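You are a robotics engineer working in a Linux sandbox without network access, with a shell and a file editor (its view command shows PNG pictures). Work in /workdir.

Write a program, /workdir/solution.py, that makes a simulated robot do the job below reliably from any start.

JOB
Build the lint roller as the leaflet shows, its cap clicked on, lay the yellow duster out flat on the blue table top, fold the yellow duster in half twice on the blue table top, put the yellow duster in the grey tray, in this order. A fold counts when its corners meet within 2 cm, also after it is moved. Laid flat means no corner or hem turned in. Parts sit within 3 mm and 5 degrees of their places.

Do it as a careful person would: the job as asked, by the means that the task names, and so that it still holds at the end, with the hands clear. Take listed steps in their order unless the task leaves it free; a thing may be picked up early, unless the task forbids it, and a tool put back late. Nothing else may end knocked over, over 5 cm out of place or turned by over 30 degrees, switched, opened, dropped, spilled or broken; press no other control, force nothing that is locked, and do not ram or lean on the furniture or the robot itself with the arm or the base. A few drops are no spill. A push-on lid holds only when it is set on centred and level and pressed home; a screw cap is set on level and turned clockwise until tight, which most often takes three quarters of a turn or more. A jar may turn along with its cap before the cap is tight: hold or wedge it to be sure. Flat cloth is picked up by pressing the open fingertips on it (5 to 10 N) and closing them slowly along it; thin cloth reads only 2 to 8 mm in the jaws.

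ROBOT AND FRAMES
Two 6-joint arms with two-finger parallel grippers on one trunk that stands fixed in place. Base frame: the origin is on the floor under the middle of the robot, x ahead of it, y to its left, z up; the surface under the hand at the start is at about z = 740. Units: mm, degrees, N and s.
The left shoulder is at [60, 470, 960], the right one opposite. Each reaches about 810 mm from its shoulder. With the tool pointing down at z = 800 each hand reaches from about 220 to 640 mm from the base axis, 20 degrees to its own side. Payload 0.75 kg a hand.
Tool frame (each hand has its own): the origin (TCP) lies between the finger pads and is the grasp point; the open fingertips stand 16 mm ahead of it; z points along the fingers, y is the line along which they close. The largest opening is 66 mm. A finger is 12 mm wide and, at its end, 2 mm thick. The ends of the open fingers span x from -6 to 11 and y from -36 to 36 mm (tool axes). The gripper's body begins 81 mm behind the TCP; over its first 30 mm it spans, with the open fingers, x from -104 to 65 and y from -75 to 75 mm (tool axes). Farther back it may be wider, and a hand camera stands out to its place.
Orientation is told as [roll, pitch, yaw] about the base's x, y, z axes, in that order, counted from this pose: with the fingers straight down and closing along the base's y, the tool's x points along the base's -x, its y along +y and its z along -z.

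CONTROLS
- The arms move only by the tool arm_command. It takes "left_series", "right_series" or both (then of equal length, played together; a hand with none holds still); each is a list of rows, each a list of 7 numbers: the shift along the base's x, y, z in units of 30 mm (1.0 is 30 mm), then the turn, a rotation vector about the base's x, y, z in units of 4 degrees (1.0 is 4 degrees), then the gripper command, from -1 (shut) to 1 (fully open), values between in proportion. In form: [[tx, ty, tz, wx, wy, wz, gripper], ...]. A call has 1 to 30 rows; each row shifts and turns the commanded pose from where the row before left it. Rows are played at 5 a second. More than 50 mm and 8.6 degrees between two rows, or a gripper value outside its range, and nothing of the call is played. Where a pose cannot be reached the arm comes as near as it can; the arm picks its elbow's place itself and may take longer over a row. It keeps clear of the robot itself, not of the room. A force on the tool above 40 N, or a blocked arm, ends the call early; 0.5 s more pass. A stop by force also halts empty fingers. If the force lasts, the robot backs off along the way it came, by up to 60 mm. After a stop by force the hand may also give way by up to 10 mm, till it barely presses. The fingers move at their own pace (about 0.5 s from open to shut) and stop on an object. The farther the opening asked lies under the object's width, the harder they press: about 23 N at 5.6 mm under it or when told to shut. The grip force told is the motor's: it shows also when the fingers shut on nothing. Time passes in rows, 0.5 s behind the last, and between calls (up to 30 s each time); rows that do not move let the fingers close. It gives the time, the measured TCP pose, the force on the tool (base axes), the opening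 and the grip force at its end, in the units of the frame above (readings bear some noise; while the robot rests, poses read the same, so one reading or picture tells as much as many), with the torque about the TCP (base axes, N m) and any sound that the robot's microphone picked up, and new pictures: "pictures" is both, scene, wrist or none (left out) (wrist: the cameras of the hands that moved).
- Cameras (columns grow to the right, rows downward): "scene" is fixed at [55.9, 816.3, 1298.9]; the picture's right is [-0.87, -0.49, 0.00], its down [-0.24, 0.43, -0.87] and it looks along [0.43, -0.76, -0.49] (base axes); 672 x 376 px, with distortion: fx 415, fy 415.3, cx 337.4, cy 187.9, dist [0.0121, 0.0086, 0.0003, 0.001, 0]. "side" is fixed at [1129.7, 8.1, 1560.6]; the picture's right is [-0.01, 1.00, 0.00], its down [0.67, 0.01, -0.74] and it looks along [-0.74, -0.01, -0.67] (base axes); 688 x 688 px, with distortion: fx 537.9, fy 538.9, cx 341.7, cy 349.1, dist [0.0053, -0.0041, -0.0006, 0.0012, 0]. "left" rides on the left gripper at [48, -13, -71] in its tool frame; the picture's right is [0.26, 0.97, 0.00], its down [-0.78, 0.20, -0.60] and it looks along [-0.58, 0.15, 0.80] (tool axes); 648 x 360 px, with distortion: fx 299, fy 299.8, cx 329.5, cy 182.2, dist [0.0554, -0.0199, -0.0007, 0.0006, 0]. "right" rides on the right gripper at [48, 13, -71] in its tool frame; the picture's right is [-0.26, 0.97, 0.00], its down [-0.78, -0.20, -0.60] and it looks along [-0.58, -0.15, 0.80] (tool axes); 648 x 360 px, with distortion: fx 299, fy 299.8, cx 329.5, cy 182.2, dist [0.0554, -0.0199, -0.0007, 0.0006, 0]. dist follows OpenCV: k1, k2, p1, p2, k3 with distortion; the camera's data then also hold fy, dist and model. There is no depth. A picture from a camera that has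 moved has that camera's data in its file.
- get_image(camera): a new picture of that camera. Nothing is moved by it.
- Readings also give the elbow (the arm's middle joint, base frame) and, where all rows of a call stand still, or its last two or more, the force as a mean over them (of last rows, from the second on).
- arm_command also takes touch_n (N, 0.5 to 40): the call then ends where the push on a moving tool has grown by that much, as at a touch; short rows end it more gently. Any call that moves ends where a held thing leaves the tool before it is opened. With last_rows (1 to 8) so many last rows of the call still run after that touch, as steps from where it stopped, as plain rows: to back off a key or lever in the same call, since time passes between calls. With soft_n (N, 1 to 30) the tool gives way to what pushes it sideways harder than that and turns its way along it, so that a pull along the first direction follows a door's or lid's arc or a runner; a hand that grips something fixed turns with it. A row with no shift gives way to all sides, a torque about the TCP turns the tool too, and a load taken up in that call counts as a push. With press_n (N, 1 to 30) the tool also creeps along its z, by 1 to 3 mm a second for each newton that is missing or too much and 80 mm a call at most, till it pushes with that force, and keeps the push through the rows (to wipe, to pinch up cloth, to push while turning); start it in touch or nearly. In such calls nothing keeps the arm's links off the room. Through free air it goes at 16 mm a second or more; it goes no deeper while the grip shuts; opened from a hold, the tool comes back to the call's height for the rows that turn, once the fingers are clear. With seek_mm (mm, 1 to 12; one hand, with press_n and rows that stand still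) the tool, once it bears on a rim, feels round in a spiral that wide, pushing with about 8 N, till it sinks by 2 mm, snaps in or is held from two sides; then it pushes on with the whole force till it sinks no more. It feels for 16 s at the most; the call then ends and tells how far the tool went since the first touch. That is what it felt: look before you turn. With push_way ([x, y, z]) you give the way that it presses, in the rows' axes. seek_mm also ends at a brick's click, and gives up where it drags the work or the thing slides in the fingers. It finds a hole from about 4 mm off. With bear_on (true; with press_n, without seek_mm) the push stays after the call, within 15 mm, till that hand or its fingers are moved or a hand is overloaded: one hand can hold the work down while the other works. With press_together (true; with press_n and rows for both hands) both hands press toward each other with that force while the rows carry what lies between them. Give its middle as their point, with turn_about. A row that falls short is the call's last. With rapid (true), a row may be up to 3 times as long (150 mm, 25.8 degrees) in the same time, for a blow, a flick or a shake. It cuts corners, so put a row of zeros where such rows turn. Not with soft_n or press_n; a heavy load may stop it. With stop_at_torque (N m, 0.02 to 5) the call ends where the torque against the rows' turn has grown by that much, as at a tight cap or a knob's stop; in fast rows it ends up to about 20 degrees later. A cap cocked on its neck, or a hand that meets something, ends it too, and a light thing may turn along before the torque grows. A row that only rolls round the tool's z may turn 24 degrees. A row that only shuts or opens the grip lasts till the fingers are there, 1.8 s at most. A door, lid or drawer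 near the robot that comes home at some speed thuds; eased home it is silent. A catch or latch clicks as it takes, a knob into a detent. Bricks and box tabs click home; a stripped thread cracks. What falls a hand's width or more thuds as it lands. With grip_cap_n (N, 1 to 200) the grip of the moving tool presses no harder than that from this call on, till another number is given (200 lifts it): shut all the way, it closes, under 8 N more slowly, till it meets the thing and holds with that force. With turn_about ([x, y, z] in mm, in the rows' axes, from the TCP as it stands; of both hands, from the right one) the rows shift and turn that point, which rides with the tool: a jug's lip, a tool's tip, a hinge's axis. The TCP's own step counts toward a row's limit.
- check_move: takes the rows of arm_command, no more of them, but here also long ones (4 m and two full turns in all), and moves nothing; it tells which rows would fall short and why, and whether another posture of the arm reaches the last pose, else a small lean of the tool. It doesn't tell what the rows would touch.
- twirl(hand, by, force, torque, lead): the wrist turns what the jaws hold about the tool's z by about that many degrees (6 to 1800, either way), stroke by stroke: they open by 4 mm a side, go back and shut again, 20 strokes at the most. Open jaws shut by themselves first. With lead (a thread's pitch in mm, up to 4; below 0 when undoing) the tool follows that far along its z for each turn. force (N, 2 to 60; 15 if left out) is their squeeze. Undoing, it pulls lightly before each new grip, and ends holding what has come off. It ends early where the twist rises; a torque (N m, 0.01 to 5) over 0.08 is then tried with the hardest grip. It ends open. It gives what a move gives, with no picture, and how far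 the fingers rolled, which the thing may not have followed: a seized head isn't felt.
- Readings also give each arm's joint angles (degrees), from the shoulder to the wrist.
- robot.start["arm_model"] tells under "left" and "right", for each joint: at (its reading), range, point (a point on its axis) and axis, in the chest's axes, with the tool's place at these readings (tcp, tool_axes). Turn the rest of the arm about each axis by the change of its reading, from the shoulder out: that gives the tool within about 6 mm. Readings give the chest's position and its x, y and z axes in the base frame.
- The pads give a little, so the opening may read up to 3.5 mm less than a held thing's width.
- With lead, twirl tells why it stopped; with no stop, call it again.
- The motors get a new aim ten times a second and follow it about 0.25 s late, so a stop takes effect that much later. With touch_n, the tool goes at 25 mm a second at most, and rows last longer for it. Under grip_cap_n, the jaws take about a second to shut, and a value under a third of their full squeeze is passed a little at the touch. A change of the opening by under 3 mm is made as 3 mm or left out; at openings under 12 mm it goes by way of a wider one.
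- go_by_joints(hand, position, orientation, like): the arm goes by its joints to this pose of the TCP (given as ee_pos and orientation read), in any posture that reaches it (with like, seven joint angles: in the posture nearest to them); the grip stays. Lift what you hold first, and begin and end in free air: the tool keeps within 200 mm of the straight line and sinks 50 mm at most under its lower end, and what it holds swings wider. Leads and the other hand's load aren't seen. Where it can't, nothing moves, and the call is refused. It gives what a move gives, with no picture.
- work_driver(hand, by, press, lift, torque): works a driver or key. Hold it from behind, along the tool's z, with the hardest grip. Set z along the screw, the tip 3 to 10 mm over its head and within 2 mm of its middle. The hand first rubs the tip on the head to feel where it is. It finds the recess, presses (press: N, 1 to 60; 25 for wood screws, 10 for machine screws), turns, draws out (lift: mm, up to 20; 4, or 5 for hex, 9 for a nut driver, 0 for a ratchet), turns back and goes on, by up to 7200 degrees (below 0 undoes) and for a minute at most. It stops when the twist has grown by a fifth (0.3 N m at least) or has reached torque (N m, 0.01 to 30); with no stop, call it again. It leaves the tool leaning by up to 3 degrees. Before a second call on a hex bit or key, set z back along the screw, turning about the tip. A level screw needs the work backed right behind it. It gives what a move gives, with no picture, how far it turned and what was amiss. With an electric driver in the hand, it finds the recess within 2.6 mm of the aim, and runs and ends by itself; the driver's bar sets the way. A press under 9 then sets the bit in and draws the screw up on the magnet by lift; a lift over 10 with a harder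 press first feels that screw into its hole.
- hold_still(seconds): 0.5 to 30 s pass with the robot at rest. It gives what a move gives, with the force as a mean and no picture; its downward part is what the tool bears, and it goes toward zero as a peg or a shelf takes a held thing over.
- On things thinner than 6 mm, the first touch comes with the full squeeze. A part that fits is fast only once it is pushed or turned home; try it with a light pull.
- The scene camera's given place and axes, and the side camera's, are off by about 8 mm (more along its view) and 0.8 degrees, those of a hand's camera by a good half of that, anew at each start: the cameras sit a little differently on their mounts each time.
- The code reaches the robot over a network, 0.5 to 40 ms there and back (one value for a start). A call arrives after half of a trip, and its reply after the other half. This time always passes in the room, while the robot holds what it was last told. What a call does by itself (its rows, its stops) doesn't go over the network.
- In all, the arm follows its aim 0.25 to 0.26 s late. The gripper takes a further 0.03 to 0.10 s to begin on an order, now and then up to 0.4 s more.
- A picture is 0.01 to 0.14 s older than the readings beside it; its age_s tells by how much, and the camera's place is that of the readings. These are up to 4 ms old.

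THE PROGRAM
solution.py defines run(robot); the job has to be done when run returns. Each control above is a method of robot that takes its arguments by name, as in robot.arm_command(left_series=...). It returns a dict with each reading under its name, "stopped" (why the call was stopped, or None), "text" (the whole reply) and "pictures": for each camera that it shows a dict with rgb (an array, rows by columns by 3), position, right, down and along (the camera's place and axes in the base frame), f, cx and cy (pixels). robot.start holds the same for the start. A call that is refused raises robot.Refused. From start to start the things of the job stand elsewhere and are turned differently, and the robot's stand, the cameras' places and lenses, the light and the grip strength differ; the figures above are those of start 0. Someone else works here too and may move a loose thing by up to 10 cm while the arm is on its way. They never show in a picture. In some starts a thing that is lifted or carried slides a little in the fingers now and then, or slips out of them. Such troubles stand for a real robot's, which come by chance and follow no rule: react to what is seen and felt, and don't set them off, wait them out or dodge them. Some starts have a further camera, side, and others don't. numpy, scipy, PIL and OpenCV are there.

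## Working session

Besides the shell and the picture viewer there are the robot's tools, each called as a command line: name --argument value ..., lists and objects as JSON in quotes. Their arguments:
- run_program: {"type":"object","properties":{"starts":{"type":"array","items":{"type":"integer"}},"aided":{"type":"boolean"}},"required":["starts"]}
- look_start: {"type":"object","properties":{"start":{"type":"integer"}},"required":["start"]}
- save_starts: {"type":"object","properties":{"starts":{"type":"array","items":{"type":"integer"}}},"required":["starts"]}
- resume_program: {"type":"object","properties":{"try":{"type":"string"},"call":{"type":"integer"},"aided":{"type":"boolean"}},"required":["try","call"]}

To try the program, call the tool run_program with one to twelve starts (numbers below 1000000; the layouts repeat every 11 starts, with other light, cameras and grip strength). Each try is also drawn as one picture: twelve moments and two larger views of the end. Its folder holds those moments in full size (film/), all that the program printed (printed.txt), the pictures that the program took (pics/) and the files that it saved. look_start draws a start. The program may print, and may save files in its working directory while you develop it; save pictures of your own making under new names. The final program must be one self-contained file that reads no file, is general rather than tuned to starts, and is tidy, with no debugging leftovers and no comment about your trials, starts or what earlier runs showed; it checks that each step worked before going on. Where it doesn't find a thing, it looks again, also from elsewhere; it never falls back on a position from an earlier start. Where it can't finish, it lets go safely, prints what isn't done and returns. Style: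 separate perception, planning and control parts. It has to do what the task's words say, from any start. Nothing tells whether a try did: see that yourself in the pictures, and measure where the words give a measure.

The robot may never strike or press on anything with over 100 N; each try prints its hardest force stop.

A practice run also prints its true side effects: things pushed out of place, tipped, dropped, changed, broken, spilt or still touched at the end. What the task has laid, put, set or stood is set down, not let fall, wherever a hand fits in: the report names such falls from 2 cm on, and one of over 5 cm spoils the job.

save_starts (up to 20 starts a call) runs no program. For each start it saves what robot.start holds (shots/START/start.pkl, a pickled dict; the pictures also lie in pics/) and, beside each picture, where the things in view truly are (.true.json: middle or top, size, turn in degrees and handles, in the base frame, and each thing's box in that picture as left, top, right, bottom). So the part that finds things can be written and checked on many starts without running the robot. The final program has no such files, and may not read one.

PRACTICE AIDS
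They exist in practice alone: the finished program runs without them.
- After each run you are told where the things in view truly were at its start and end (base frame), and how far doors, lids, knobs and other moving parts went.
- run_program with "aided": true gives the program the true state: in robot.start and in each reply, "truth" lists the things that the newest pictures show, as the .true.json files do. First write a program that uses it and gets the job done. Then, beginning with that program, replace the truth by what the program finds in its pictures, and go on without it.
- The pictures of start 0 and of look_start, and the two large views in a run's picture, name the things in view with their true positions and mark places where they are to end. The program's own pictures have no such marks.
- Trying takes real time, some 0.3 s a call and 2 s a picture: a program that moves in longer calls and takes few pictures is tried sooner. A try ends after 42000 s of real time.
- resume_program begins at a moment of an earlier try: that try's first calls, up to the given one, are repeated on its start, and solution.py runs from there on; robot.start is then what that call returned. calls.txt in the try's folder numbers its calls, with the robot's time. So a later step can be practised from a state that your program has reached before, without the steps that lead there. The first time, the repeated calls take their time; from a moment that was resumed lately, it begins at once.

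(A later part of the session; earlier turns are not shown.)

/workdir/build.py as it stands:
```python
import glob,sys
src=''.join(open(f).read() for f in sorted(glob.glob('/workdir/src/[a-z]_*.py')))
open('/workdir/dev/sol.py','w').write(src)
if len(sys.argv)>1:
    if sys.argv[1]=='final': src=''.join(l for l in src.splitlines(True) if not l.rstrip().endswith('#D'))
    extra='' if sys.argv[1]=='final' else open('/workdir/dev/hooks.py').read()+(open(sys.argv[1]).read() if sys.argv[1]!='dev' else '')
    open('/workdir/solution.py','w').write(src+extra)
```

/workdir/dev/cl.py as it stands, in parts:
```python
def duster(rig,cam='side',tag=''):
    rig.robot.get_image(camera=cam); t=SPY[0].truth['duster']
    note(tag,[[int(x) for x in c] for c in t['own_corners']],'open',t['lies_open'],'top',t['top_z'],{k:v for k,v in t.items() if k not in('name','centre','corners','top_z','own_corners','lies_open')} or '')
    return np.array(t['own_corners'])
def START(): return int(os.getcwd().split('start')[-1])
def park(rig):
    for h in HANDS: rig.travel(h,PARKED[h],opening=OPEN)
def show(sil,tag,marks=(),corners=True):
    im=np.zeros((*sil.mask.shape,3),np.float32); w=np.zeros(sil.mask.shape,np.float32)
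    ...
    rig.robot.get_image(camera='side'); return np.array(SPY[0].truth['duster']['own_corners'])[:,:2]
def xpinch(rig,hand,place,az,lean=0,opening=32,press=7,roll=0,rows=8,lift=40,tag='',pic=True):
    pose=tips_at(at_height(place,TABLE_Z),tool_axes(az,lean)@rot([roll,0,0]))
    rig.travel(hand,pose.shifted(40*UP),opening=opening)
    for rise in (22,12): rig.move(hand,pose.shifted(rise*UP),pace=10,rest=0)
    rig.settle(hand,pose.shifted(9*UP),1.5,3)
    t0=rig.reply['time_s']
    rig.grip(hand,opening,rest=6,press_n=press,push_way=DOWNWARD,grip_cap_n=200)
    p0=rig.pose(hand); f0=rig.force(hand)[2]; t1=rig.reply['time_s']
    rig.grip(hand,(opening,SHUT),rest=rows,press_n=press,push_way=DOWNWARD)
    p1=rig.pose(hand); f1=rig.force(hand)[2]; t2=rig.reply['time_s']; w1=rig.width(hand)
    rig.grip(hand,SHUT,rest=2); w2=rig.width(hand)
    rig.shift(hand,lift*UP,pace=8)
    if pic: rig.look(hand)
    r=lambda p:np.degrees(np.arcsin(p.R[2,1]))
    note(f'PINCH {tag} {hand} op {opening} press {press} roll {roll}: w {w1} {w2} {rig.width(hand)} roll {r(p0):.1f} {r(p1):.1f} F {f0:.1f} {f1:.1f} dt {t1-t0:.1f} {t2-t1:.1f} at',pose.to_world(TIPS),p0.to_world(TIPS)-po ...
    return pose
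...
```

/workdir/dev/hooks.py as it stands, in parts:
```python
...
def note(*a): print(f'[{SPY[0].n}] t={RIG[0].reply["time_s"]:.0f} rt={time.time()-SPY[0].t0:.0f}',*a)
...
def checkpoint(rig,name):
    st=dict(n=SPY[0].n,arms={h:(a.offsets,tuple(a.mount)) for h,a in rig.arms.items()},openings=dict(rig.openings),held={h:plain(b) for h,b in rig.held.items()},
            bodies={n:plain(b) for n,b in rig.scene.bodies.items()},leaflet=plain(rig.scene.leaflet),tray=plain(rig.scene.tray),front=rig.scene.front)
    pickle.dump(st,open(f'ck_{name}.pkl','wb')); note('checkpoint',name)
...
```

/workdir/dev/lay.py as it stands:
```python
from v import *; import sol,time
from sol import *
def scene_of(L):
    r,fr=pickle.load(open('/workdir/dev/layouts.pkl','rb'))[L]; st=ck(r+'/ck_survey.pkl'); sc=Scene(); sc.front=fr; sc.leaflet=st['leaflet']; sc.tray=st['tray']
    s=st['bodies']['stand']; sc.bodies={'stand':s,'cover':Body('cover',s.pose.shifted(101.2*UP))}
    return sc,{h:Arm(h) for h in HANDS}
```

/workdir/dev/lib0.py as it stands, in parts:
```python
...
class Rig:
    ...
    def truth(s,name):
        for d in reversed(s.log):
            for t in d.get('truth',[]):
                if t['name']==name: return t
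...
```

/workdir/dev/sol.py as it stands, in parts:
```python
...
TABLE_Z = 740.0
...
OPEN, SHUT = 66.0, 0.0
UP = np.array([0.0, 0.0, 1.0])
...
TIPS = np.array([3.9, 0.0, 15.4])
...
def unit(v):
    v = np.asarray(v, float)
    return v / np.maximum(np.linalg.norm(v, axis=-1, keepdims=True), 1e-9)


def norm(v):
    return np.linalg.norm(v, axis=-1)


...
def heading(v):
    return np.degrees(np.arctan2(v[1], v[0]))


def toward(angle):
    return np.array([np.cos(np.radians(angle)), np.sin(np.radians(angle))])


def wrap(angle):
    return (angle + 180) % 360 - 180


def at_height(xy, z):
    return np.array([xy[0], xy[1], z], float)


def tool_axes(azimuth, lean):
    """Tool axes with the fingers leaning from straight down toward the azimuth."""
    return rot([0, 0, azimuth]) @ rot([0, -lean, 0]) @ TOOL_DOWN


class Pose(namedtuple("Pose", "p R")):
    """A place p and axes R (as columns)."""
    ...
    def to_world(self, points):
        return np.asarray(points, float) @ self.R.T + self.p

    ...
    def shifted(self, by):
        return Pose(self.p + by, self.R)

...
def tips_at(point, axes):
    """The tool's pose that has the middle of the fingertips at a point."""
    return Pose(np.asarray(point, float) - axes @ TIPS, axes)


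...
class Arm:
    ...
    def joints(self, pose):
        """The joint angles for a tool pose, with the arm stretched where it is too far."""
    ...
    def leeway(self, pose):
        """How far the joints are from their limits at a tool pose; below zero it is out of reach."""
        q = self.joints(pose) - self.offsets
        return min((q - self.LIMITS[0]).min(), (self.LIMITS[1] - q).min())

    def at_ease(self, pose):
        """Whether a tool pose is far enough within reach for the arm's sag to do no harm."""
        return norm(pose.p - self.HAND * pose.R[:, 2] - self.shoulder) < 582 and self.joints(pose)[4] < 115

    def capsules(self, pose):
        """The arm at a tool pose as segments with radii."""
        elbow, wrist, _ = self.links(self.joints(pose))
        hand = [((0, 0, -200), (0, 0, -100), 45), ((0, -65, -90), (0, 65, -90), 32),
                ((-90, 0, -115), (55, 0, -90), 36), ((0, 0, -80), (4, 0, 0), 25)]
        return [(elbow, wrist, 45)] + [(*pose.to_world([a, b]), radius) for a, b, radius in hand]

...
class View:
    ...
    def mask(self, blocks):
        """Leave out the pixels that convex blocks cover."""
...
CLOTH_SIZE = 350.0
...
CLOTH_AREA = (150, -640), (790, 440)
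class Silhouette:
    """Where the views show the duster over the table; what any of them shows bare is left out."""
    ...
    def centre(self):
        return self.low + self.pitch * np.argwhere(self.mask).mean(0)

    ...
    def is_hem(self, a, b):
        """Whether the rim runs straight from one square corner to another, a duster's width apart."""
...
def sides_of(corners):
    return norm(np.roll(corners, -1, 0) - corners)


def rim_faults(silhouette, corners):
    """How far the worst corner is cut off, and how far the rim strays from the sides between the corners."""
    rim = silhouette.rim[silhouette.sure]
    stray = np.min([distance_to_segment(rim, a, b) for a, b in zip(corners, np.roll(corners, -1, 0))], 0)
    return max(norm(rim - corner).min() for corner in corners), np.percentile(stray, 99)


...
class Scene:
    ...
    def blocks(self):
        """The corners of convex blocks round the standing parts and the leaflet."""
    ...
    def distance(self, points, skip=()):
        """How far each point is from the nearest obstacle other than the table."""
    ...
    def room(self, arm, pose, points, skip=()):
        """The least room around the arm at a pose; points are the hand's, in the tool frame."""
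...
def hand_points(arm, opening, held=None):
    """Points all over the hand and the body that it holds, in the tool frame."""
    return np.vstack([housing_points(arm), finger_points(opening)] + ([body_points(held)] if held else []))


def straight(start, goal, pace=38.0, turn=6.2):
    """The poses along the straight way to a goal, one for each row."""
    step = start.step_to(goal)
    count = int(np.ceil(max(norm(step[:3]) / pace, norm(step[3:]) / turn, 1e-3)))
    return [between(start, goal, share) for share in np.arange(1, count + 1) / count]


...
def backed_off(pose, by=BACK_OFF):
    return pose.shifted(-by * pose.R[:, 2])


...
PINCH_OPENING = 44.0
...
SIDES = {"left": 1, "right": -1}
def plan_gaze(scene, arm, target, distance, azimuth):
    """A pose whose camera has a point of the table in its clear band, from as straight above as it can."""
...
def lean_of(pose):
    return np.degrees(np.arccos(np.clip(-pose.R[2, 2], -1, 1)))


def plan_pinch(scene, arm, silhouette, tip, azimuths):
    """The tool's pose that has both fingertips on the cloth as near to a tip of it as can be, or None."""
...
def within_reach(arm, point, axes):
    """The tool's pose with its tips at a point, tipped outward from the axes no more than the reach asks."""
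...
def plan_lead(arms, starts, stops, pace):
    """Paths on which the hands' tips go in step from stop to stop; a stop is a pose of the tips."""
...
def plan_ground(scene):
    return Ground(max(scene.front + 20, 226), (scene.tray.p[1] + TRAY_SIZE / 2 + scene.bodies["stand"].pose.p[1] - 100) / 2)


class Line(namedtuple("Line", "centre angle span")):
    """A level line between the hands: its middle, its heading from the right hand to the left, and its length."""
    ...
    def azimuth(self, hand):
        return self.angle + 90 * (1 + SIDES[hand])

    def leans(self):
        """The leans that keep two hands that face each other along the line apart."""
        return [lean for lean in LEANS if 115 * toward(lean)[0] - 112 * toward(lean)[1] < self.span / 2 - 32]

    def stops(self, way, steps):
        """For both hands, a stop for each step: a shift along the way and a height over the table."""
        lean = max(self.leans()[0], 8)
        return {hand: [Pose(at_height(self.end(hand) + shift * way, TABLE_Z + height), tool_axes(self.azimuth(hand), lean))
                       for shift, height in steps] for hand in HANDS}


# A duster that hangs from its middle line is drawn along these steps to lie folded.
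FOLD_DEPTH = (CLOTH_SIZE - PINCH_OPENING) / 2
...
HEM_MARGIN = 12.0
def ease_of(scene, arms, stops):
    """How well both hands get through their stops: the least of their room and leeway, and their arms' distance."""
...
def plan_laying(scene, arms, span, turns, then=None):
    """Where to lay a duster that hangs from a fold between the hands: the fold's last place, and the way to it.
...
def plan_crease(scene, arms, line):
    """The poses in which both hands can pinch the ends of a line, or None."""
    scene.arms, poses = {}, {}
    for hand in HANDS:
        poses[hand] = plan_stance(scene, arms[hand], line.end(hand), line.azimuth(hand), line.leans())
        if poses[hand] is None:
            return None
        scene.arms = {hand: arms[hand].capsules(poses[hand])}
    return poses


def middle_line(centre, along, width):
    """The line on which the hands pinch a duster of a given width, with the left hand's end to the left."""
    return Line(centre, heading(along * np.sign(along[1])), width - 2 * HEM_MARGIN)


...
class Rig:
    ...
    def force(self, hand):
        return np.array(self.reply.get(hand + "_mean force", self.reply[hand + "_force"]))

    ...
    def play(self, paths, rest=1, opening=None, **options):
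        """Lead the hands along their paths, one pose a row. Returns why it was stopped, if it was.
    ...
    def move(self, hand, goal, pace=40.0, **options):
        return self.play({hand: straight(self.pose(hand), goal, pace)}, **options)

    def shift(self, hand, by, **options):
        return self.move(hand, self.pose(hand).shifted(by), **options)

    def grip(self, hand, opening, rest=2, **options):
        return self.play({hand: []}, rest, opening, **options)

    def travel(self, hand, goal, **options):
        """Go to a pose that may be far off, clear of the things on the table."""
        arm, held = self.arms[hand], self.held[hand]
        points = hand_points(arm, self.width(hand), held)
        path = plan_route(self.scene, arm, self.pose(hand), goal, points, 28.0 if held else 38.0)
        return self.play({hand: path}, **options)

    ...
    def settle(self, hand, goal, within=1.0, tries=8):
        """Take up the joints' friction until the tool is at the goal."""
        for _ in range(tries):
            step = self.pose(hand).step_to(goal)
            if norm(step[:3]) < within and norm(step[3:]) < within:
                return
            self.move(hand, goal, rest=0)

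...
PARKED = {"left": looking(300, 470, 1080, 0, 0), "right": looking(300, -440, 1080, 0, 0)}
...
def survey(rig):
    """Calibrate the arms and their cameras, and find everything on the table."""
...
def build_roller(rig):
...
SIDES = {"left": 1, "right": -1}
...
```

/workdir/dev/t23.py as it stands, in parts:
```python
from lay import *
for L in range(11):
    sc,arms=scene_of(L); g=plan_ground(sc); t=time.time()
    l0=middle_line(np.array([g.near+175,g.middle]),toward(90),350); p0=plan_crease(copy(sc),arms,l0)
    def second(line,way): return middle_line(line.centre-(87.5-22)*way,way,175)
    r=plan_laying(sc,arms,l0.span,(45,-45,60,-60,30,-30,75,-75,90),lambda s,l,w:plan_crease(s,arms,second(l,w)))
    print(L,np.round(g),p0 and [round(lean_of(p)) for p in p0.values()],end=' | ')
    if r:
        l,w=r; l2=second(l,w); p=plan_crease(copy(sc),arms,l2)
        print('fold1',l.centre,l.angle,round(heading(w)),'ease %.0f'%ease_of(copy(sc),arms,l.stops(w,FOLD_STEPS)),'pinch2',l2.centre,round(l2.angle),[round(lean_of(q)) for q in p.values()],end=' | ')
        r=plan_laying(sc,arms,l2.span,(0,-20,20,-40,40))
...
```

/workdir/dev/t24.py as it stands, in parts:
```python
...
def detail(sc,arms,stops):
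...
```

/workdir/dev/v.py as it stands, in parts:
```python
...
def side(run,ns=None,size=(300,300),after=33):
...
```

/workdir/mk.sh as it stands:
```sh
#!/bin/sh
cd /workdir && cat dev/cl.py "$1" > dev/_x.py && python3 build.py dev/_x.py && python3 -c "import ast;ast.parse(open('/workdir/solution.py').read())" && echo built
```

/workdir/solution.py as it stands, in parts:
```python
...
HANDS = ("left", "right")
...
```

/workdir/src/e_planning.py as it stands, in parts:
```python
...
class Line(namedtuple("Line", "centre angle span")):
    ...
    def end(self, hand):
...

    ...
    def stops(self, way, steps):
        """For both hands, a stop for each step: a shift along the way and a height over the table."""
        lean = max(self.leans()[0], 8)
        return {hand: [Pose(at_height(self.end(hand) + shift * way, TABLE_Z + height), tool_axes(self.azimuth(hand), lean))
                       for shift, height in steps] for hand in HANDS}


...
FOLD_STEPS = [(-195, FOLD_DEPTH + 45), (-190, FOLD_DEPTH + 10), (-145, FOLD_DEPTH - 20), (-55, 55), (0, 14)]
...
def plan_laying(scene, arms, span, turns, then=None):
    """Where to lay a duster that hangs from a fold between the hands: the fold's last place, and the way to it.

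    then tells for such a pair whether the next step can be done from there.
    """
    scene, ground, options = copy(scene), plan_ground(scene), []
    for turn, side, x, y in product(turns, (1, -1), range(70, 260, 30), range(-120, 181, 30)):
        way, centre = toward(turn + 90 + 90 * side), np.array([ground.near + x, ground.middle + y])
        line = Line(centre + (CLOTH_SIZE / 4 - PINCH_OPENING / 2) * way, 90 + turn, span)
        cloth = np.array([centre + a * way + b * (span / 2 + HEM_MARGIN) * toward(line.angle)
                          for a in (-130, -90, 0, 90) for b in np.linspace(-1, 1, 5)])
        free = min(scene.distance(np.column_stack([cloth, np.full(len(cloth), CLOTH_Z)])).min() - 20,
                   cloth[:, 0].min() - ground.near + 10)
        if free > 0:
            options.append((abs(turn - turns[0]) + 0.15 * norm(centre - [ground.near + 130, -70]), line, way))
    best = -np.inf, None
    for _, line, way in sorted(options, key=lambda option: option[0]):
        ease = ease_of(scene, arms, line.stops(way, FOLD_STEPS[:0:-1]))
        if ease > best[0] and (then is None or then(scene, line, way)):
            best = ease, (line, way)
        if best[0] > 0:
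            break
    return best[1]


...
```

```bash
cd /workdir/dev; cat > t25.py <<'E'
from t24 import *
for L in (0,7):
  sc,arms=scene_of(L); g=plan_ground(sc)
  def second(line,way): return middle_line(line.centre-(87.5-22)*way,way,175)
  for turn in (30,45,60,75,90,-30,-45,-60):
    r=plan_laying(sc,arms,326,(turn,)); r2=plan_laying(sc,arms,326,(turn,),lambda s,l,w:plan_crease(s,arms,second(l,w)))
    f=lambda r: r and (r[0].centre,round(heading(r[1])),round(ease_of(copy(sc),arms,r[0].stops(r[1],FOLD_STEPS[1:]))))
    print(L,turn,f(r),f(r2))
    if r and turn in (45,60):
        l2=second(*r); s=copy(sc); s.arms={}
        for h in HANDS:
            p=tips_at(at_height(l2.end(h),740),tool_axes(l2.azimuth(h),35)); print('     ',h,p.p,arms[h].at_ease(p),round(arms[h].leeway(p)),arms[h].joints(p),round(s.room(arms[h],p,hand_points(arms[h],44)))); s.arms={h:arms[h].capsules(p)}
E
python3 t25.py
```

```text
0 30 (array([359.3, -70.7]), -150, 1) None
0 45 (array([369.7, -84.2]), -135, 4) None
      left [473.4  19.5 754.9] False -17 [ 36.8  82.5  11.3  34.6  91.5 -98.9] -7
      right [358.6 -95.3 754.9] True -13 [  53.5   33.3  116.6 -133.1    6.6  140.2] 17
0 60 (array([ 413.2, -154.6]), -120, 1) None
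      left [486.6 -27.7 754.9] False -16 [ 39.5  82.5  11.3  34.9  81.5 -84.4] 16
      right [ 405.4 -168.2  754.9] True -3 [  35.1   32.   119.7  106.    14.5 -127.4] 11
0 75 (array([ 429. , -191.2]), -105, -1) (array([463. ,  -4.7]), 75, -5)
0 90 (array([ 446. , -193.4]), -90, -5) (array([446. , -32.4]), 90, -5)
0 -30 (array([329.3,  24.8]), 150, -21) None
0 -45 (array([429.7,  38.4]), 135, -29) None
0 -60 (array([478.8, -94.6]), -60, -12) None
7 30 (array([ 359.3, -174.3]), -150, 7) None
7 45 (array([ 369.7, -127.9]), -135, 4) None
      left [473.4 -24.2 754.9] False -16 [ 39.9  82.4  11.3  34.8  89.9 -96.3] -54
      right [ 358.6 -138.9  754.9] True -46 [  49.    30.1  124.4 -166.4    9.7  169.9] 17
7 60 (array([478.8, -54.8]), 60, 0) None
      left [486.6 -41.3 754.9] False -16 [ 40.4  82.4  11.3  34.8  81.  -83.6] -50
      right [ 405.4 -181.8  754.9] True -2 [  33.3   31.3  121.4  107.2   15.7 -130.3] 17
7 75 (array([ 463. , -108.3]), 75, -4) None
7 90 (array([ 416. , -136.1]), 90, -34) None
7 -30 None None
7 -45 None None
7 -60 (array([383.2, -84.8]), 120, -33) None
```

```bash
cd /workdir/dev; cat > t26.py <<'E'
from t24 import *
for L,cs in ((7,[(90,90,(406,-90)),(90,-90,(406,-90)),(75,75,(406,-100)),(75,-105,(406,-100))]),(1,[(90,90,(445,-60)),(90,-90,(445,-60))])):
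  sc,arms=scene_of(L)
  for turn,w,c in cs:
    way=toward(w); l=Line(np.array(c)+65*way,90+turn,326); print(L,turn,way,l.centre); detail(sc,arms,l.stops(way,FOLD_STEPS[1:]))
E
python3 t26.py
```

```text
7 90 [0. 1.] [406. -25.]
    left r64 l14 t38 q[-13  44  86] | r56 l14 t24 q[-10  58  81] | r31 l11 t0 q[-8 73 76] | r-2 l19 t0 q[-9 57 77]
    right r118 l13 t9 q[   3   87 -154] | r96 l16 t12 q[   4   81 -151] | r50 l7 t22 q[   5   62 -147] | r26 l2 t31 q[   8   47 -146]
7 90 [ 0. -1.] [ 406. -155.]
    left r67 l42 t0 q[-8 69 72] | r58 l32 t0 q[-8 70 74] | r31 l8 t3 q[-8 73 76] | r-11 l3 t17 q[-10  54  81]
    right r56 l13 t47 q[  10   42 -144] | r75 l13 t37 q[   7   52 -144] | r50 l8 t19 q[   5   65 -148] | r33 l4 t11 q[   4   70 -151]
7 75 [0.3 1. ] [422.8 -37.2]
    left r65 l16 t25 q[-9 58 68] | r45 l15 t12 q[-8 69 64] | r32 l19 t0 q[-7 63 60] | r12 l23 t0 q[-8 50 58]
    right r132 l25 t0 q[   4   89 -143] | r118 l17 t0 q[   5   90 -139] | r52 l8 t12 q[   6   71 -135] | r17 l3 t23 q[   8   55 -135]
7 75 [-0.3 -1. ] [ 389.2 -162.8]
    left r93 l45 t0 q[-6 64 51] | r72 l37 t0 q[-7 64 55] | r27 l15 t0 q[-7 67 60] | r-6 l4 t5 q[-7 65 64]
    right r92 l15 t41 q[  10   49 -133] | r84 l14 t29 q[   8   60 -133] | r59 l8 t8 q[   6   75 -136] | r33 l7 t0 q[   5   77 -139]
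1 90 [0. 1.] [445.   5.]
    left r81 l15 t33 q[-11  50  80] | r71 l14 t19 q[-9 63 76] | r39 l15 t0 q[-8 69 72] | r28 l21 t0 q[-9 54 72]
    right r117 l13 t21 q[   4   74 -155] | r101 l15 t25 q[   4   67 -152] | r72 l5 t36 q[   7   46 -149] | r30 l-1 t48 q[  13   27 -152]
1 90 [ 0. -1.] [ 445. -125.]
    left r93 l44 t0 q[-7 67 66] | r82 l35 t0 q[-7 67 69] | r39 l10 t0 q[-7 74 72] | r21 l4 t12 q[-9 59 76]
    right r112 l2 t65 q[  21   20 -156] | r98 l9 t52 q[  11   33 -149] | r73 l6 t33 q[   6   50 -149] | r32 l3 t24 q[   5   56 -152]
```

```bash
cd /workdir && sed -i 's/lean = max(self.leans()\[0\], 8)/lean = self.leans()[0]/; s/range(70, 260, 30), range(-120, 181, 30)/range(70, 260, 20), range(-120, 181, 20)/' src/e_planning.py && python3 build.py && cd dev && sed -i 's/(45,-45,60,-60,30,-30,75,-75,90)/(75,68,82,90)/' t23.py && python3 t23.py
```

```text
0 [226. -68.] [0, 0] | fold1 [ 426.9 -172.8] 172 -98 ease -1 pinch2 [ 436.  -107.9] 82 [35, 35] | fold2 [421.5 -67.9] 90 0 ease 13 2.1s
1 [260. -18.] [0, 0] | fold1 [430.    7.4] 180 90 ease -7 pinch2 [430.  -58.1] 90 [35, 35] | fold2 [324.5 -78.1] 90 180 ease 5 3.9s
2 [264. -72.] [0, 0] | fold1 [ 434.  -177.2] 180 -90 ease -2 pinch2 [ 434.  -111.7] 90 [35, 35] | fold2 [328.5 -71.7] 90 180 ease 7 5.0s
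3 [226. -74.] [0, 0] | fold1 [ 419.  -157.6] 165 -105 ease -2 pinch2 [436.  -94.3] 75 [40, 35] | fold2 [421.5 -74.3] 90 0 ease 13 1.1s
4 [226. -19.] [0, 0] | fold1 [ 399.  -122.2] 165 -105 ease -5 pinch2 [416.  -58.9] 75 [35, 35] | fold2 [421.5 -78.9] 90 0 ease 5 2.5s
5 [226. -21.] [0, 0] | fold1 [ 399.  -124.7] 165 -105 ease -5 pinch2 [416.  -61.5] 75 [35, 35] | fold2 [421.5 -61.5] 90 0 ease 13 4.1s
6 [226. -70.] [0, 0] | fold1 [ 426.9 -174.9] 172 -98 ease -1 pinch2 [ 436. -110.] 82 [35, 35] | fold2 [421.5 -70. ] 90 0 ease 13 4.5s
7 [ 226. -172.] [6, 0] | fold1 [396.  -46.1] 180 90 ease -4 pinch2 [ 396.  -111.6] 90 [35, 35] | fold2 [ 290.5 -111.6] 90 180 ease 1 2.3s
8 [ 226. -118.] [0, 0] | fold1 [425.1 -53.5] 172 82 ease -0 pinch2 [ 416.  -118.4] 82 [35, 35] | fold2 [421.5 -78.4] 90 0 ease 4 5.2s
9 [ 226. -124.] [0, 0] | fold1 [425.1 -59. ] 172 82 ease -1 pinch2 [ 416.  -123.9] 82 [35, 35] | fold2 [421.5 -63.9] 90 0 ease 4 1.2s
10 [226. -62.] [0, 0] | fold1 [ 426.9 -167.1] 172 -98 ease -3 pinch2 [ 436.  -102.2] 82 [35, 35] | fold2 [421.5 -62.2] 90 0 ease 13 2.0s
```

```bash
cd /workdir && cat > src/i_duster.py <<'E'


# ======================================================================================
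# The job: handling the duster
# ======================================================================================

PRESS = {"press_n": 8, "push_way": [0.0, 0.0, -1.0]}
# While they press, the fingertips creep away from the shoulder by about this much.
CREEP = 3.5


def stop(x, y, z, azimuth=0.0, lean=0.0):
    return Pose(np.array([x, y, z], float), tool_axes(azimuth, lean))


def gaze(rig, hand, targets, distance, azimuth):
    """Views of those points of the table that the hand can look at."""
    views = []
    for target in targets:
        pose = plan_gaze(rig.scene, rig.arms[hand], target, distance, azimuth)
        if pose is None: note('no gaze',hand,target) #D
        if pose is not None:
            rig.travel(hand, pose, opening=OPEN)
            views.append(rig.look(hand))
            views[-1].mask(rig.scene.blocks())
    return views


def look_over(rig, hand, targets, azimuth):
    """The duster's silhouette, from views of the targets."""
    sil=Silhouette(gaze(rig, hand, targets, 400, azimuth), *CLOTH_AREA, 2.0); show(sil,'over'); return sil #D
    return Silhouette(gaze(rig, hand, targets, 400, azimuth), *CLOTH_AREA, 2.0)


def holds_cloth(rig, hand):
    return rig.openings[hand] == SHUT and rig.width(hand) > 0.8


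def check_hold(rig, hands=HANDS):
    if not all(holds_cloth(rig, hand) for hand in hands):
        note('LOST',[rig.width(h) for h in hands]) #D
        raise Lost


def pinch(rig, hand, pose):
    """Press the open fingertips on the cloth and close them along it. Returns whether they hold it."""
    aim=pose #D
    pose = pose.shifted(at_height(-CREEP * toward(rig.arms[hand].outward(pose.p)), 0))
    rig.travel(hand, pose.shifted(45 * UP), opening=PINCH_OPENING)
    for rise in (24, 12):
        rig.move(hand, pose.shifted(rise * UP), pace=8, rest=0)
    rig.settle(hand, pose.shifted(8 * UP), 1.5, 3)
    rig.grip(hand, PINCH_OPENING, rest=9, grip_cap_n=200, **PRESS)
    rig.play({hand:[]},1,pictures='wrist',**PRESS); a=rig.pose(hand); f=rig.force(hand)[2] #D
    rig.grip(hand, (PINCH_OPENING, SHUT), rest=9, **PRESS)
    b=rig.pose(hand) #D
    rig.grip(hand, SHUT)
    rig.shift(hand, 28 * UP, pace=8)
    rig.look(hand); note('pinch',hand,aim.to_world(TIPS)[:2],'az',round(wrap(heading(aim.R[:,1])-90)),'lean',round(lean_of(aim)),a.p-aim.p,'F',f,'roll %.1f slide %.1f'%(np.degrees(np.arcsin(a.R[2,1])),(b.p-a.p)@a.R[:,1]),'w',rig.width(hand)) #D
    return holds_cloth(rig, hand)


def take_tip(rig, hand, tip, way, azimuths=None):
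    """Look closely at a tip of the duster that points a given way, and pinch it."""
    arm = rig.arms[hand]
    outward = arm.outward(tip)
    for attempt in range(3):
        targets = [tip - 20 * way + ahead * toward(outward) for ahead in (-35, 35)]
        near = Silhouette(gaze(rig, hand, targets, 240, outward), tip - 120, tip + 120, 1.0)
        rim = near.rim[near.sure & (norm(near.rim - tip) < 60)]
        if not len(rim):
            show(near,'nothing') #D
            break
        tip = rim[(rim @ way).argmax()]
        pose = plan_pinch(rig.scene, arm, near, tip - 15 * attempt * way,
                          outward + np.arange(-110, 111, 10) if azimuths is None else azimuths)
        show(near,'near',[tip]+([] if pose is None else [pose.to_world(TIPS+[0,y,0])[:2] for y in (-23,23)])) #D
        if pose is None:
            break
        if pinch(rig, hand, pose):
            return
    note('take_tip failed',hand) #D
    raise Lost


def release(rig, hands):
    """Open the fingers slowly and draw them off the cloth."""
    rig.play(dict.fromkeys(hands, []), 7, (SHUT, PINCH_OPENING))
    rig.play({hand: straight(rig.pose(hand), backed_off(rig.pose(hand), 80), 14) for hand in hands})


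def lower(rig, hands, height):
    rig.lead({hand: [Pose(at_height(rig.tips(hand), TABLE_Z + height), rig.pose(hand).R)] for hand in hands}, 15)


def park(rig, hands=HANDS):
    for hand in hands:
        rig.travel(hand, PARKED[hand], opening=OPEN)


def line_between(rig):
    left, right = (rig.tips(hand)[:2] for hand in HANDS)
    return Line((left + right) / 2, heading(left - right), norm(left - right))


def tauten(rig, most):
    """Move the hands apart until the cloth pulls at them. Returns the span at which it is just straight."""
    pulls = []
    while line_between(rig).span < most:
        along = at_height(toward(line_between(rig).angle), 0)
        rig.play({hand: [rig.pose(hand).shifted(4 * side * along)] for hand, side in SIDES.items()}, 0)
        check_hold(rig)
        pulls.append((rig.force("right") - rig.force("left")) @ along / 2)
        if len(pulls) > 2 and pulls[-1] > min(pulls[1:]) + 3 or len(pulls) > 60:
            break
    note('  pulls',round(line_between(rig).span),np.array(pulls[-12:])) #D
    return line_between(rig).span - 6


# ======================================================================================
# The job: spreading the duster
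# ======================================================================================

class Spreading:
    """Brings the duster from a heap to lie flat.

    The tail of a cloth that was hung up and then drawn out along the table is one of its corners,
    and the hem across from one that is held straight hangs free. So each grip leads to a better one.
    """

    def __init__(self, rig):
        self.rig = rig
        self.near, self.middle = plan_ground(rig.scene)
        self.turn = 25

    def both(self, *places, **options):
        """Lead both hands through places: how far from the near side, at which height, how far apart."""
        def lean(span):
            return Line(None, 90, span).leans()[0] if self.turn > 45 else 0

        self.rig.lead({hand: [stop(self.near + x, self.middle + side * span / 2, TABLE_Z + z, -side * self.turn, lean(span))
                              for x, z, span in places] for hand, side in SIDES.items()}, **options)
        check_hold(self.rig)

    def hang_up(self):
        """Lift the duster clear of the table and straighten it between the hands. Returns their span."""
        rig, span = self.rig, np.clip(line_between(self.rig).span - 15, 210, 290 if self.turn > 45 else 230)
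        lower(rig, HANDS, 140)
        self.both((150, 280, span), (150, 390, span))
        span=tauten(rig, 375); duster(rig,tag=f'taut {span:.0f}'); return span #D
        return tauten(rig, 375)

    def look(self, *aheads):
        return look_over(self.rig, "right", [(self.near + ahead, self.middle - 20) for ahead in aheads], 15)

    def draw_out(self):
        """Take the heap by the right hand, draw it out to the right, and give its tail to the left hand."""
        rig, x, y = self.rig, self.near + 110, max(self.middle, -90)
        heap = self.look(70, 210, 350)
        way = unit(rig.arms["right"].shoulder[:2] - heap.centre())
        take_tip(rig, "right", heap.tip(way), way)
        lower(rig, ["right"], 210)
        rig.lead({"right": [stop(x, y, 1130, 50), stop(x, y + 90, 1240, 55)]}, 35, rest=4)
        duster(rig,tag='hang') #D
        rig.lead({"right": [stop(x, y + 150, 1205, 55), stop(x, y + 60, 1060, 50), stop(x, y - 100, 920, 45),
                            stop(x, y - 270, 830, 45)]})
        duster(rig,tag='drawn') #D
        check_hold(rig, ["right"])
        strip = look_over(rig, "left", [(x, y + 160), (x, y + 20)], -80)
        hold = rig.tips("right")[:2]
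        tail = strip.rim[norm(strip.rim - hold).argmax()]
        take_tip(rig, "left", tail, unit(tail - hold))
        self.turn = 25

    def take_tail(self, span):
        """Draw the duster out toward the robot and give its tail to the right hand."""
        self.both((350, 375, span), (320, 290, span), (195, 135, span - 20), (90, 60, span - 60), (20, 18, min(span - 60, 280)))
        duster(self.rig,tag='toward') #D
        release(self.rig, ["right"])
        take_tip(self.rig, "right", self.look(170, 310).tip(toward(0)), toward(0))
        self.turn = 25

    def lay_free_hem(self, span):
        """Lay the lower part of the duster out on the near side, and let go of it."""
        self.both((20, 380, span), (15, 320, span), (70, 275, span), (235, 165, span), (215, 100, 250), (200, 22, 250))
        duster(self.rig,tag='away') #D
        release(self.rig, HANDS)
        park(self.rig, ["left"])

    def take_hem(self, cloth):
        """Take the duster's two near corners. Returns whether a whole hem lay straight between them."""
        tips = {hand: cloth.tip(toward(180 - 45 * side)) for hand, side in SIDES.items()}
        line = Line(None, heading(tips["left"] - tips["right"]), norm(tips["left"] - tips["right"]))
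        note('hem',*tips.values(),round(line.span),cloth.is_hem(*tips.values())) #D
        if line.span < 200:
            raise Lost
        for hand in HANDS[::-1]:
            take_tip(self.rig, hand, tips[hand], toward(line.angle + 90 - 45 * SIDES[hand]),
                     line.azimuth(hand) + np.arange(-30, 31, 10) if line.span < 300 else [line.azimuth(hand)])
        self.turn = 90
        return cloth.is_hem(*tips.values())

    def lay_flat(self, span):
        """Lay the duster out toward the robot, and smooth the pleats out of the corners that were held."""
        rig = self.rig
        self.both((365, 345, span), (385, 305, span), (335, 262, span), (215, 130, span), (120, 55, span), (56, 14, span))
        duster(rig,tag='laid'); checkpoint(rig,'laid') #D
        rig.play(dict.fromkeys(HANDS, []), 8, **PRESS)
        back = [-PINCH_OPENING / 2 - 2, 0, 0]
        rig.play({hand: straight(rig.pose(hand), rig.pose(hand).shifted(back), 2.5) for hand in HANDS}, 0,
                 (SHUT, PINCH_OPENING + 4), **PRESS)
        rig.play({hand: straight(rig.pose(hand), rig.pose(hand).shifted(80 * UP), 10) for hand in HANDS})
        park(rig, ["left"])

    def is_flat(self, cloth):
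        corners = cloth.corners()
        cut, stray = rim_faults(cloth, corners)
        duster(self.rig,tag=f'FLAT? sides {sides_of(corners)} cut {cut:.1f} stray {stray:.1f} area {cloth.area/350**2:.3f}') #D
        return np.abs(sides_of(corners) - CLOTH_SIZE).max() < 14 and cut < 14 and stray < 11

    def run(self):
        """Returns the silhouette of the flat duster."""
        self.draw_out()
        self.take_tail(self.hang_up())
        whole = False
        for _ in range(9):
            span = self.hang_up()
            if span > 355:
                self.take_tail(span)
                whole = False
            elif whole and span > 305:
                self.lay_flat(span)
                cloth = self.look(40, 175, 310)
                if self.is_flat(cloth):
                    return cloth
                self.take_hem(cloth)
                whole = False
            else:
                self.lay_free_hem(span)
                whole = self.take_hem(self.look(30, 160))
        raise Lost


# ======================================================================================
# The job: folding the duster and putting it away
# ======================================================================================

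def middle_of_edge(rig, hand, line):
    """Where the hand's own camera shows the middle of the duster's edge at its end of a line, a little way in."""
    inward, end = toward(line.azimuth(hand)), line.end(hand)
    across = inward[::-1] * [1, -1]
    views = gaze(rig, hand, [end - 10 * inward, end + 45 * inward], 330, line.azimuth(hand))
    cloth = Silhouette(views, end - 250, end + 250, 1.0)
    a, b = (cloth.rim - end) @ across, (cloth.rim - end) @ inward
    beside = cloth.sure & (b > 5) & (b < 60)
    groups = a[beside & (a < -100)], a[beside & (a > 100)], b[cloth.sure & (np.abs(a) < 40) & (b < 30)]
    show(cloth,'edge',[end]) #D
    if min(map(len, groups)) < 8:
        raise Lost
    first, last, edge = map(np.median, groups)
    note('edge',hand,round(first,1),round(last,1),round(edge,1)) #D
    return end + (first + last) / 2 * across + (edge + HEM_MARGIN) * inward


def fold(rig, line, turns, then=None):
    """Lift the duster by a line through its middle, so that its halves hang together, and lay it down folded.

    Returns the line as it was laid and the way in which the hands went.
    """
    ends = {}
    for hand in HANDS:
        ends[hand] = middle_of_edge(rig, hand, line)
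        park(rig, [hand])
    line = Line(np.mean(list(ends.values()), 0), heading(ends["left"] - ends["right"]), norm(ends["left"] - ends["right"]))
    poses, laying = plan_crease(rig.scene, rig.arms, line), plan_laying(rig.scene, rig.arms, line.span, turns, then)
    note('crease',line,laying) #D
    if poses is None or laying is None:
        raise Lost
    for hand in HANDS:
        if not any(pinch(rig, hand, poses[hand]) for _ in range(2)):
            raise Lost
    rig.lead(line._replace(span=line.span - 3).stops(toward(0), [(0, 60), (0, FOLD_STEPS[0][1])]), 15)
    check_hold(rig)
    duster(rig,tag='lifted') #D
    laid, way = laying
    rig.lead(swing(line, Line(laid.centre + FOLD_STEPS[0][0] * way, laid.angle, laid.span), FOLD_STEPS[0][1]), 20, rest=3)
    duster(rig,tag='turned') #D
    rig.lead(laid.stops(way, FOLD_STEPS[1:]), 15)
    duster(rig,tag='folded') #D
    check_hold(rig)
    release(rig, HANDS)
    park(rig)
    return laid, way


def look_at_folded(rig, centre):
    cloth = look_over(rig, "right", [centre + [ahead, 0] for ahead in (-130, 0, 130)], 15)
    corners = cloth.corners(); c=duster(rig,tag=f'FOLD sides {sides_of(corners)} faults {np.array(rim_faults(cloth,corners))}') #D
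    note('GAPS',norm(c[:,None]-c[None])[np.triu_indices(4,1)]) #D
    return cloth.corners()


def fold_twice(rig, cloth):
    """Returns the packet's corners, and which way its fold and its open side face."""
    def next_line(line, way):
        return middle_line(line.centre - (CLOTH_SIZE / 4 - PINCH_OPENING / 2) * way, way, CLOTH_SIZE / 2)

    corners = cloth.corners()
    along = max(unit(np.roll(corners, -1, 0) - corners), key=lambda side: side[1])
    laid, first_way = fold(rig, middle_line(corners.mean(0), along, CLOTH_SIZE), (75, 68, 82, 90),
                           lambda scene, *laying: plan_crease(scene, rig.arms, next_line(*laying)))
    corners = look_at_folded(rig, next_line(laid, first_way).centre)
    checkpoint(rig,'fold1') #D
    along = max(unit(np.roll(corners, -1, 0) - corners), key=lambda side: side @ first_way)
    line = middle_line(corners.mean(0), along, CLOTH_SIZE / 2)
    laid, way = fold(rig, line, (0, -20, 20))
    corners = look_at_folded(rig, next_line(laid, way).centre)
    return corners, way, toward(heading(-first_way) + laid.angle - line.angle)
E
python3 - <<'E'
p='/workdir/src/e_planning.py'; s=open(p).read()
s=s.replace('''    scene.arms, poses = {}, {}
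''','''    scene, poses = copy(scene), {}
    scene.arms = {}
''')
s=s.replace('''# A duster that hangs from its middle line''','''def swing(start, goal, height):
    """The stops on which the hands go level from one line to another, keeping their distance."""
    lines = [Line(*(a + share * (b - a) for a, b in zip(start, goal))) for share in np.linspace(0, 1, 9)[1:]]
    return {hand: [line.stops(toward(0), [(0, height)])[hand][0] for line in lines] for hand in HANDS}


# A duster that hangs from its middle line''')
open(p,'w').write(s)
p='/workdir/dev/cl.py'; s=open(p).read()
s=s.replace("def park(rig):\n    for h in HANDS: rig.travel(h,PARKED[h],opening=OPEN)\n","")
s=s[:s.index('def xpinch')]
s=s.replace("rig.robot.get_image(camera=cam); t=SPY[0].truth['duster']","rig.robot.get_image(camera='side' if 'side' in rig.robot.start['pictures'] else 'scene'); t=SPY[0].truth.get('duster')\n    if t is None: note(tag); return np.zeros((4,3))")
open(p,'w').write(s)
E
cat > dev/x_all.py <<'E'
def main(rig,spy):
    survey(rig); checkpoint(rig,'survey'); build_roller(rig); park(rig)
    for k in range(3):
        try:
            cloth=Spreading(rig).run(); break
        except Lost:
            traceback.print_exc(limit=-2,file=sys.stdout)
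            hands=[h for h in HANDS if rig.openings[h]==SHUT]
            if hands: lower(rig,hands,40); release(rig,hands)
            park(rig)
    else: return
    checkpoint(rig,'flat')
    r=fold_twice(rig,cloth); note(r); checkpoint(rig,'fold2')
E
./mk.sh dev/x_all.py; cat > dev/dry.py <<'E'
from lay import *
import sol
class Dry:
    def __init__(s,L):
        s.scene,s.arms=scene_of(L); s.p={h:PARKED[h] for h in HANDS}; s.openings=dict.fromkeys(HANDS,0.); s.out=[]
    def pose(s,h): return s.p[h]
    def tips(s,h): return s.p[h].to_world(TIPS)
    def width(s,h): return 2
    def lead(s,stops,pace=25,**k):
        paths=plan_lead(s.arms,s.p,stops,pace); w={h:[(999,0),(999,0),(0,0)] for h in paths}
        for i,ps in enumerate(zip(*paths.values())):
            s.p.update(zip(paths,ps)); s.scene.arms={h:s.arms[h].capsules(s.p[h]) for h in HANDS}
            for h in paths:
                p=s.p[h]; t=tuple(int(x) for x in s.tips(h)); w[h]=[min(w[h][0],(round(s.scene.room(s.arms[h],p,hand_points(s.arms[h],4))),t)),min(w[h][1],(round(s.arms[h].leeway(p)),t)),max(w[h][2],(round(lean_of(p)),t))]
        bad={h:x for h,x in w.items() if x[0][0]<12 or x[1][0]<2}
        if bad: print('   ',s.tag,bad)
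if __name__=='__main__':
  for L in (0,1,4,5,6,7,8):
    print('L',L); d=Dry(L); sp=Spreading(d)
    def at(turn,span):
        sp.turn=turn; d.p={h:within_reach(d.arms[h],*stop(sp.near+150,sp.middle+SIDES[h]*span/2,1130,-SIDES[h]*turn)) for h in HANDS}
    for span in (230,370):
        at(25,span); d.tag=f'tail{span}'; sp.both((350, 375, span), (320, 290, span), (195, 135, span - 20), (90, 60, span - 60), (20, 18, min(span - 60, 280)))
    for turn,span in ((25,300),(90,330),(90,230)):
        at(turn,span); d.tag=f'free{turn},{span}'; sp.both((20, 380, span), (15, 320, span), (70, 275, span), (235, 165, span), (215, 100, 250), (200, 22, 250))
    span=326; at(90,span); d.tag='flat'; sp.both((365, 345, span), (385, 305, span), (335, 262, span), (215, 130, span), (120, 55, span), (56, 14, span),(32,0,span))
E
cd dev; python3 dry.py
```

```text
built
L 0
    tail230 {'left': [(4, (246, 17, 758)), (17, (428, 37, 884)), (50, (574, 47, 1110))], 'right': [(4, (246, -152, 758)), (9, (401, -182, 1128)), (33, (574, -182, 1110))]}Traceback (most recent call last):
  File "/workdir/dev/dry.py", line 23, in <module>
    at(25,span); d.tag=f'tail{span}'; sp.both((350, 375, span), (320, 290, span), (195, 135, span - 20), (90, 60, span - 60), (20, 18, min(span - 60, 280)))
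                                      ~~~~~~~^^^^^^^^^^^^^^^^^^^^^^^^^^^^^^^^^^^^^^^^^^^^^^^^^^^^^^^^^^^^^^^^^^^^^^^^^^^^^^^^^^^^^^^^^^^^^^^^^^^^^^^^^^^^^^^
  File "/workdir/dev/sol.py", line 1801, in both
    self.rig.lead({hand: [stop(self.near + x, self.middle + side * span / 2, TABLE_Z + z, -side * self.turn, lean(span))
    ~~~~~~~~~~~~~^^^^^^^^^^^^^^^^^^^^^^^^^^^^^^^^^^^^^^^^^^^^^^^^^^^^^^^^^^^^^^^^^^^^^^^^^^^^^^^^^^^^^^^^^^^^^^^^^^^^^^^
                          for x, z, span in places] for hand, side in SIDES.items()}, **options)
                          ^^^^^^^^^^^^^^^^^^^^^^^^^^^^^^^^^^^^^^^^^^^^^^^^^^^^^^^^^^^^^^^^^^^^^^
  File "/workdir/dev/dry.py", line 14, in lead
    p=s.p[h]; t=tuple(int(x) for x in s.tips(h)); w[h]=[min(w[h][0],(round(s.scene.room(s.arms[h],p,hand_points(s.arms[h],4))),t)),min(w[h][1],(round(s.arms[h].leeway(p)),t)),max(w[h][2],(round(lean_of(p)),t))]
                                                                                                                                                                               ~~~^^^^^^^^^^^^^^^^^^^^^^^^^^^^^^^
TypeError: '>' not supported between instances of 'tuple' and 'int'
```

```bash
cd /workdir && python3 - <<'E'
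p='src/i_duster.py'; s=open(p).read()
s=s.replace("""        self.both((350, 375, span), (320, 290, span), (195, 135, span - 20), (90, 60, span - 60), (20, 18, min(span - 60, 280)))
""","""        slack = np.clip(span - 60, 220, 280)
        self.both((350, 375, span), (320, 290, span), (195, 135, span), (90, 60, slack), (20, 18, slack))
""")
open(p,'w').write(s)
p='dev/dry.py'; s=open(p).read()
s=s.replace("[(999,0),(999,0),(0,0)]","[(999,()),(999,()),(0,())]").replace("sp.both((350, 375, span), (320, 290, span), (195, 135, span - 20), (90, 60, span - 60), (20, 18, min(span - 60, 280)))","slack=np.clip(span-60,220,280); sp.both((350, 375, span), (320, 290, span), (195, 135, span), (90, 60, slack), (20, 18, slack))")
open(p,'w').write(s)
E
./mk.sh dev/x_all.py; cd dev; python3 dry.py
```

```text
built
L 0
    tail230 {'left': [(11, (246, 42, 758)), (17, (429, 47, 885)), (50, (574, 47, 1110))], 'right': [(11, (245, -177, 758)), (9, (401, -182, 1128)), (33, (574, -182, 1110))]}
    tail370 {'left': [(11, (246, 72, 758)), (21, (400, 117, 1128)), (41, (575, 117, 1115))], 'right': [(11, (245, -207, 758)), (8, (424, -252, 1126)), (27, (575, -252, 1115))]}
    flat {'left': [(6, (258, 95, 740)), (19, (472, 95, 905)), (42, (605, 95, 1056))], 'right': [(6, (258, -230, 740)), (9, (424, -230, 1119)), (26, (605, -230, 1056))]}
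L 1
L 4
    tail230 {'left': [(11, (246, 91, 758)), (22, (401, 96, 1128)), (43, (574, 96, 1111))], 'right': [(11, (246, -128, 758)), (18, (401, -133, 1128)), (38, (574, -133, 1111))]}
    tail370 {'left': [(11, (246, 121, 758)), (12, (400, 166, 1128)), (35, (575, 166, 1113))], 'right': [(11, (246, -158, 758)), (7, (400, -203, 1128)), (31, (575, -203, 1113))]}
    flat {'left': [(6, (258, 144, 740)), (15, (400, 144, 1124)), (36, (594, 144, 1077))], 'right': [(6, (258, -181, 740)), (9, (400, -181, 1124)), (31, (605, -181, 1055))]}
L 5
    tail230 {'left': [(11, (246, 88, 758)), (22, (401, 93, 1128)), (43, (574, 93, 1111))], 'right': [(11, (246, -131, 758)), (17, (401, -136, 1128)), (38, (574, -136, 1111))]}
    tail370 {'left': [(10, (421, 163, 875)), (13, (400, 163, 1128)), (35, (575, 163, 1113))], 'right': [(11, (246, -161, 758)), (7, (400, -206, 1128)), (31, (575, -206, 1113))]}
    flat {'left': [(6, (258, 141, 740)), (16, (400, 141, 1124)), (36, (594, 141, 1077))], 'right': [(6, (258, -184, 740)), (8, (400, -184, 1124)), (31, (594, -184, 1077))]}
L 6
    tail230 {'left': [(11, (246, 39, 758)), (17, (429, 44, 885)), (50, (574, 44, 1110))], 'right': [(11, (245, -180, 758)), (9, (401, -185, 1128)), (32, (574, -185, 1110))]}
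    tail370 {'left': [(10, (421, 114, 876)), (21, (400, 114, 1128)), (41, (575, 114, 1115))], 'right': [(11, (245, -210, 758)), (8, (424, -255, 1126)), (27, (575, -255, 1115))]}
    flat {'left': [(6, (258, 92, 740)), (19, (472, 92, 904)), (42, (605, 92, 1056))], 'right': [(6, (258, -233, 740)), (9, (424, -233, 1119)), (26, (594, -233, 1078))]}
L 7
    tail230 {'left': [(11, (245, -61, 758)), (7, (287, -61, 783)), (70, (571, -56, 1115))], 'right': [(11, (246, -281, 758)), (8, (449, -286, 1124)), (23, (571, -286, 1115))]}
    tail370 {'left': [(11, (246, -31, 758)), (13, (309, -31, 796)), (56, (572, 13, 1115))], 'right': [(11, (246, -311, 758)), (8, (246, -311, 758)), (19, (572, -356, 1115))]}
    flat {'left': [(6, (258, -8, 740)), (11, (381, -8, 823)), (59, (604, -8, 1057))], 'right': [(6, (258, -334, 740)), (3, (258, -334, 740)), (18, (604, -334, 1057))]}
L 8
    tail230 {'left': [(11, (246, -8, 758)), (13, (371, -5, 839)), (59, (574, -3, 1111))], 'right': [(11, (245, -228, 758)), (7, (425, -233, 1126)), (28, (574, -233, 1111))]}
    tail370 {'left': [(11, (245, 21, 758)), (20, (437, 66, 895)), (48, (573, 66, 1115))], 'right': [(11, (245, -258, 758)), (9, (449, -303, 1124)), (23, (573, -303, 1115))]}
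    flat {'left': [(6, (258, 44, 740)), (16, (439, 44, 869)), (50, (594, 44, 1078))], 'right': [(6, (258, -281, 740)), (7, (258, -281, 740)), (22, (594, -281, 1078))]}
```

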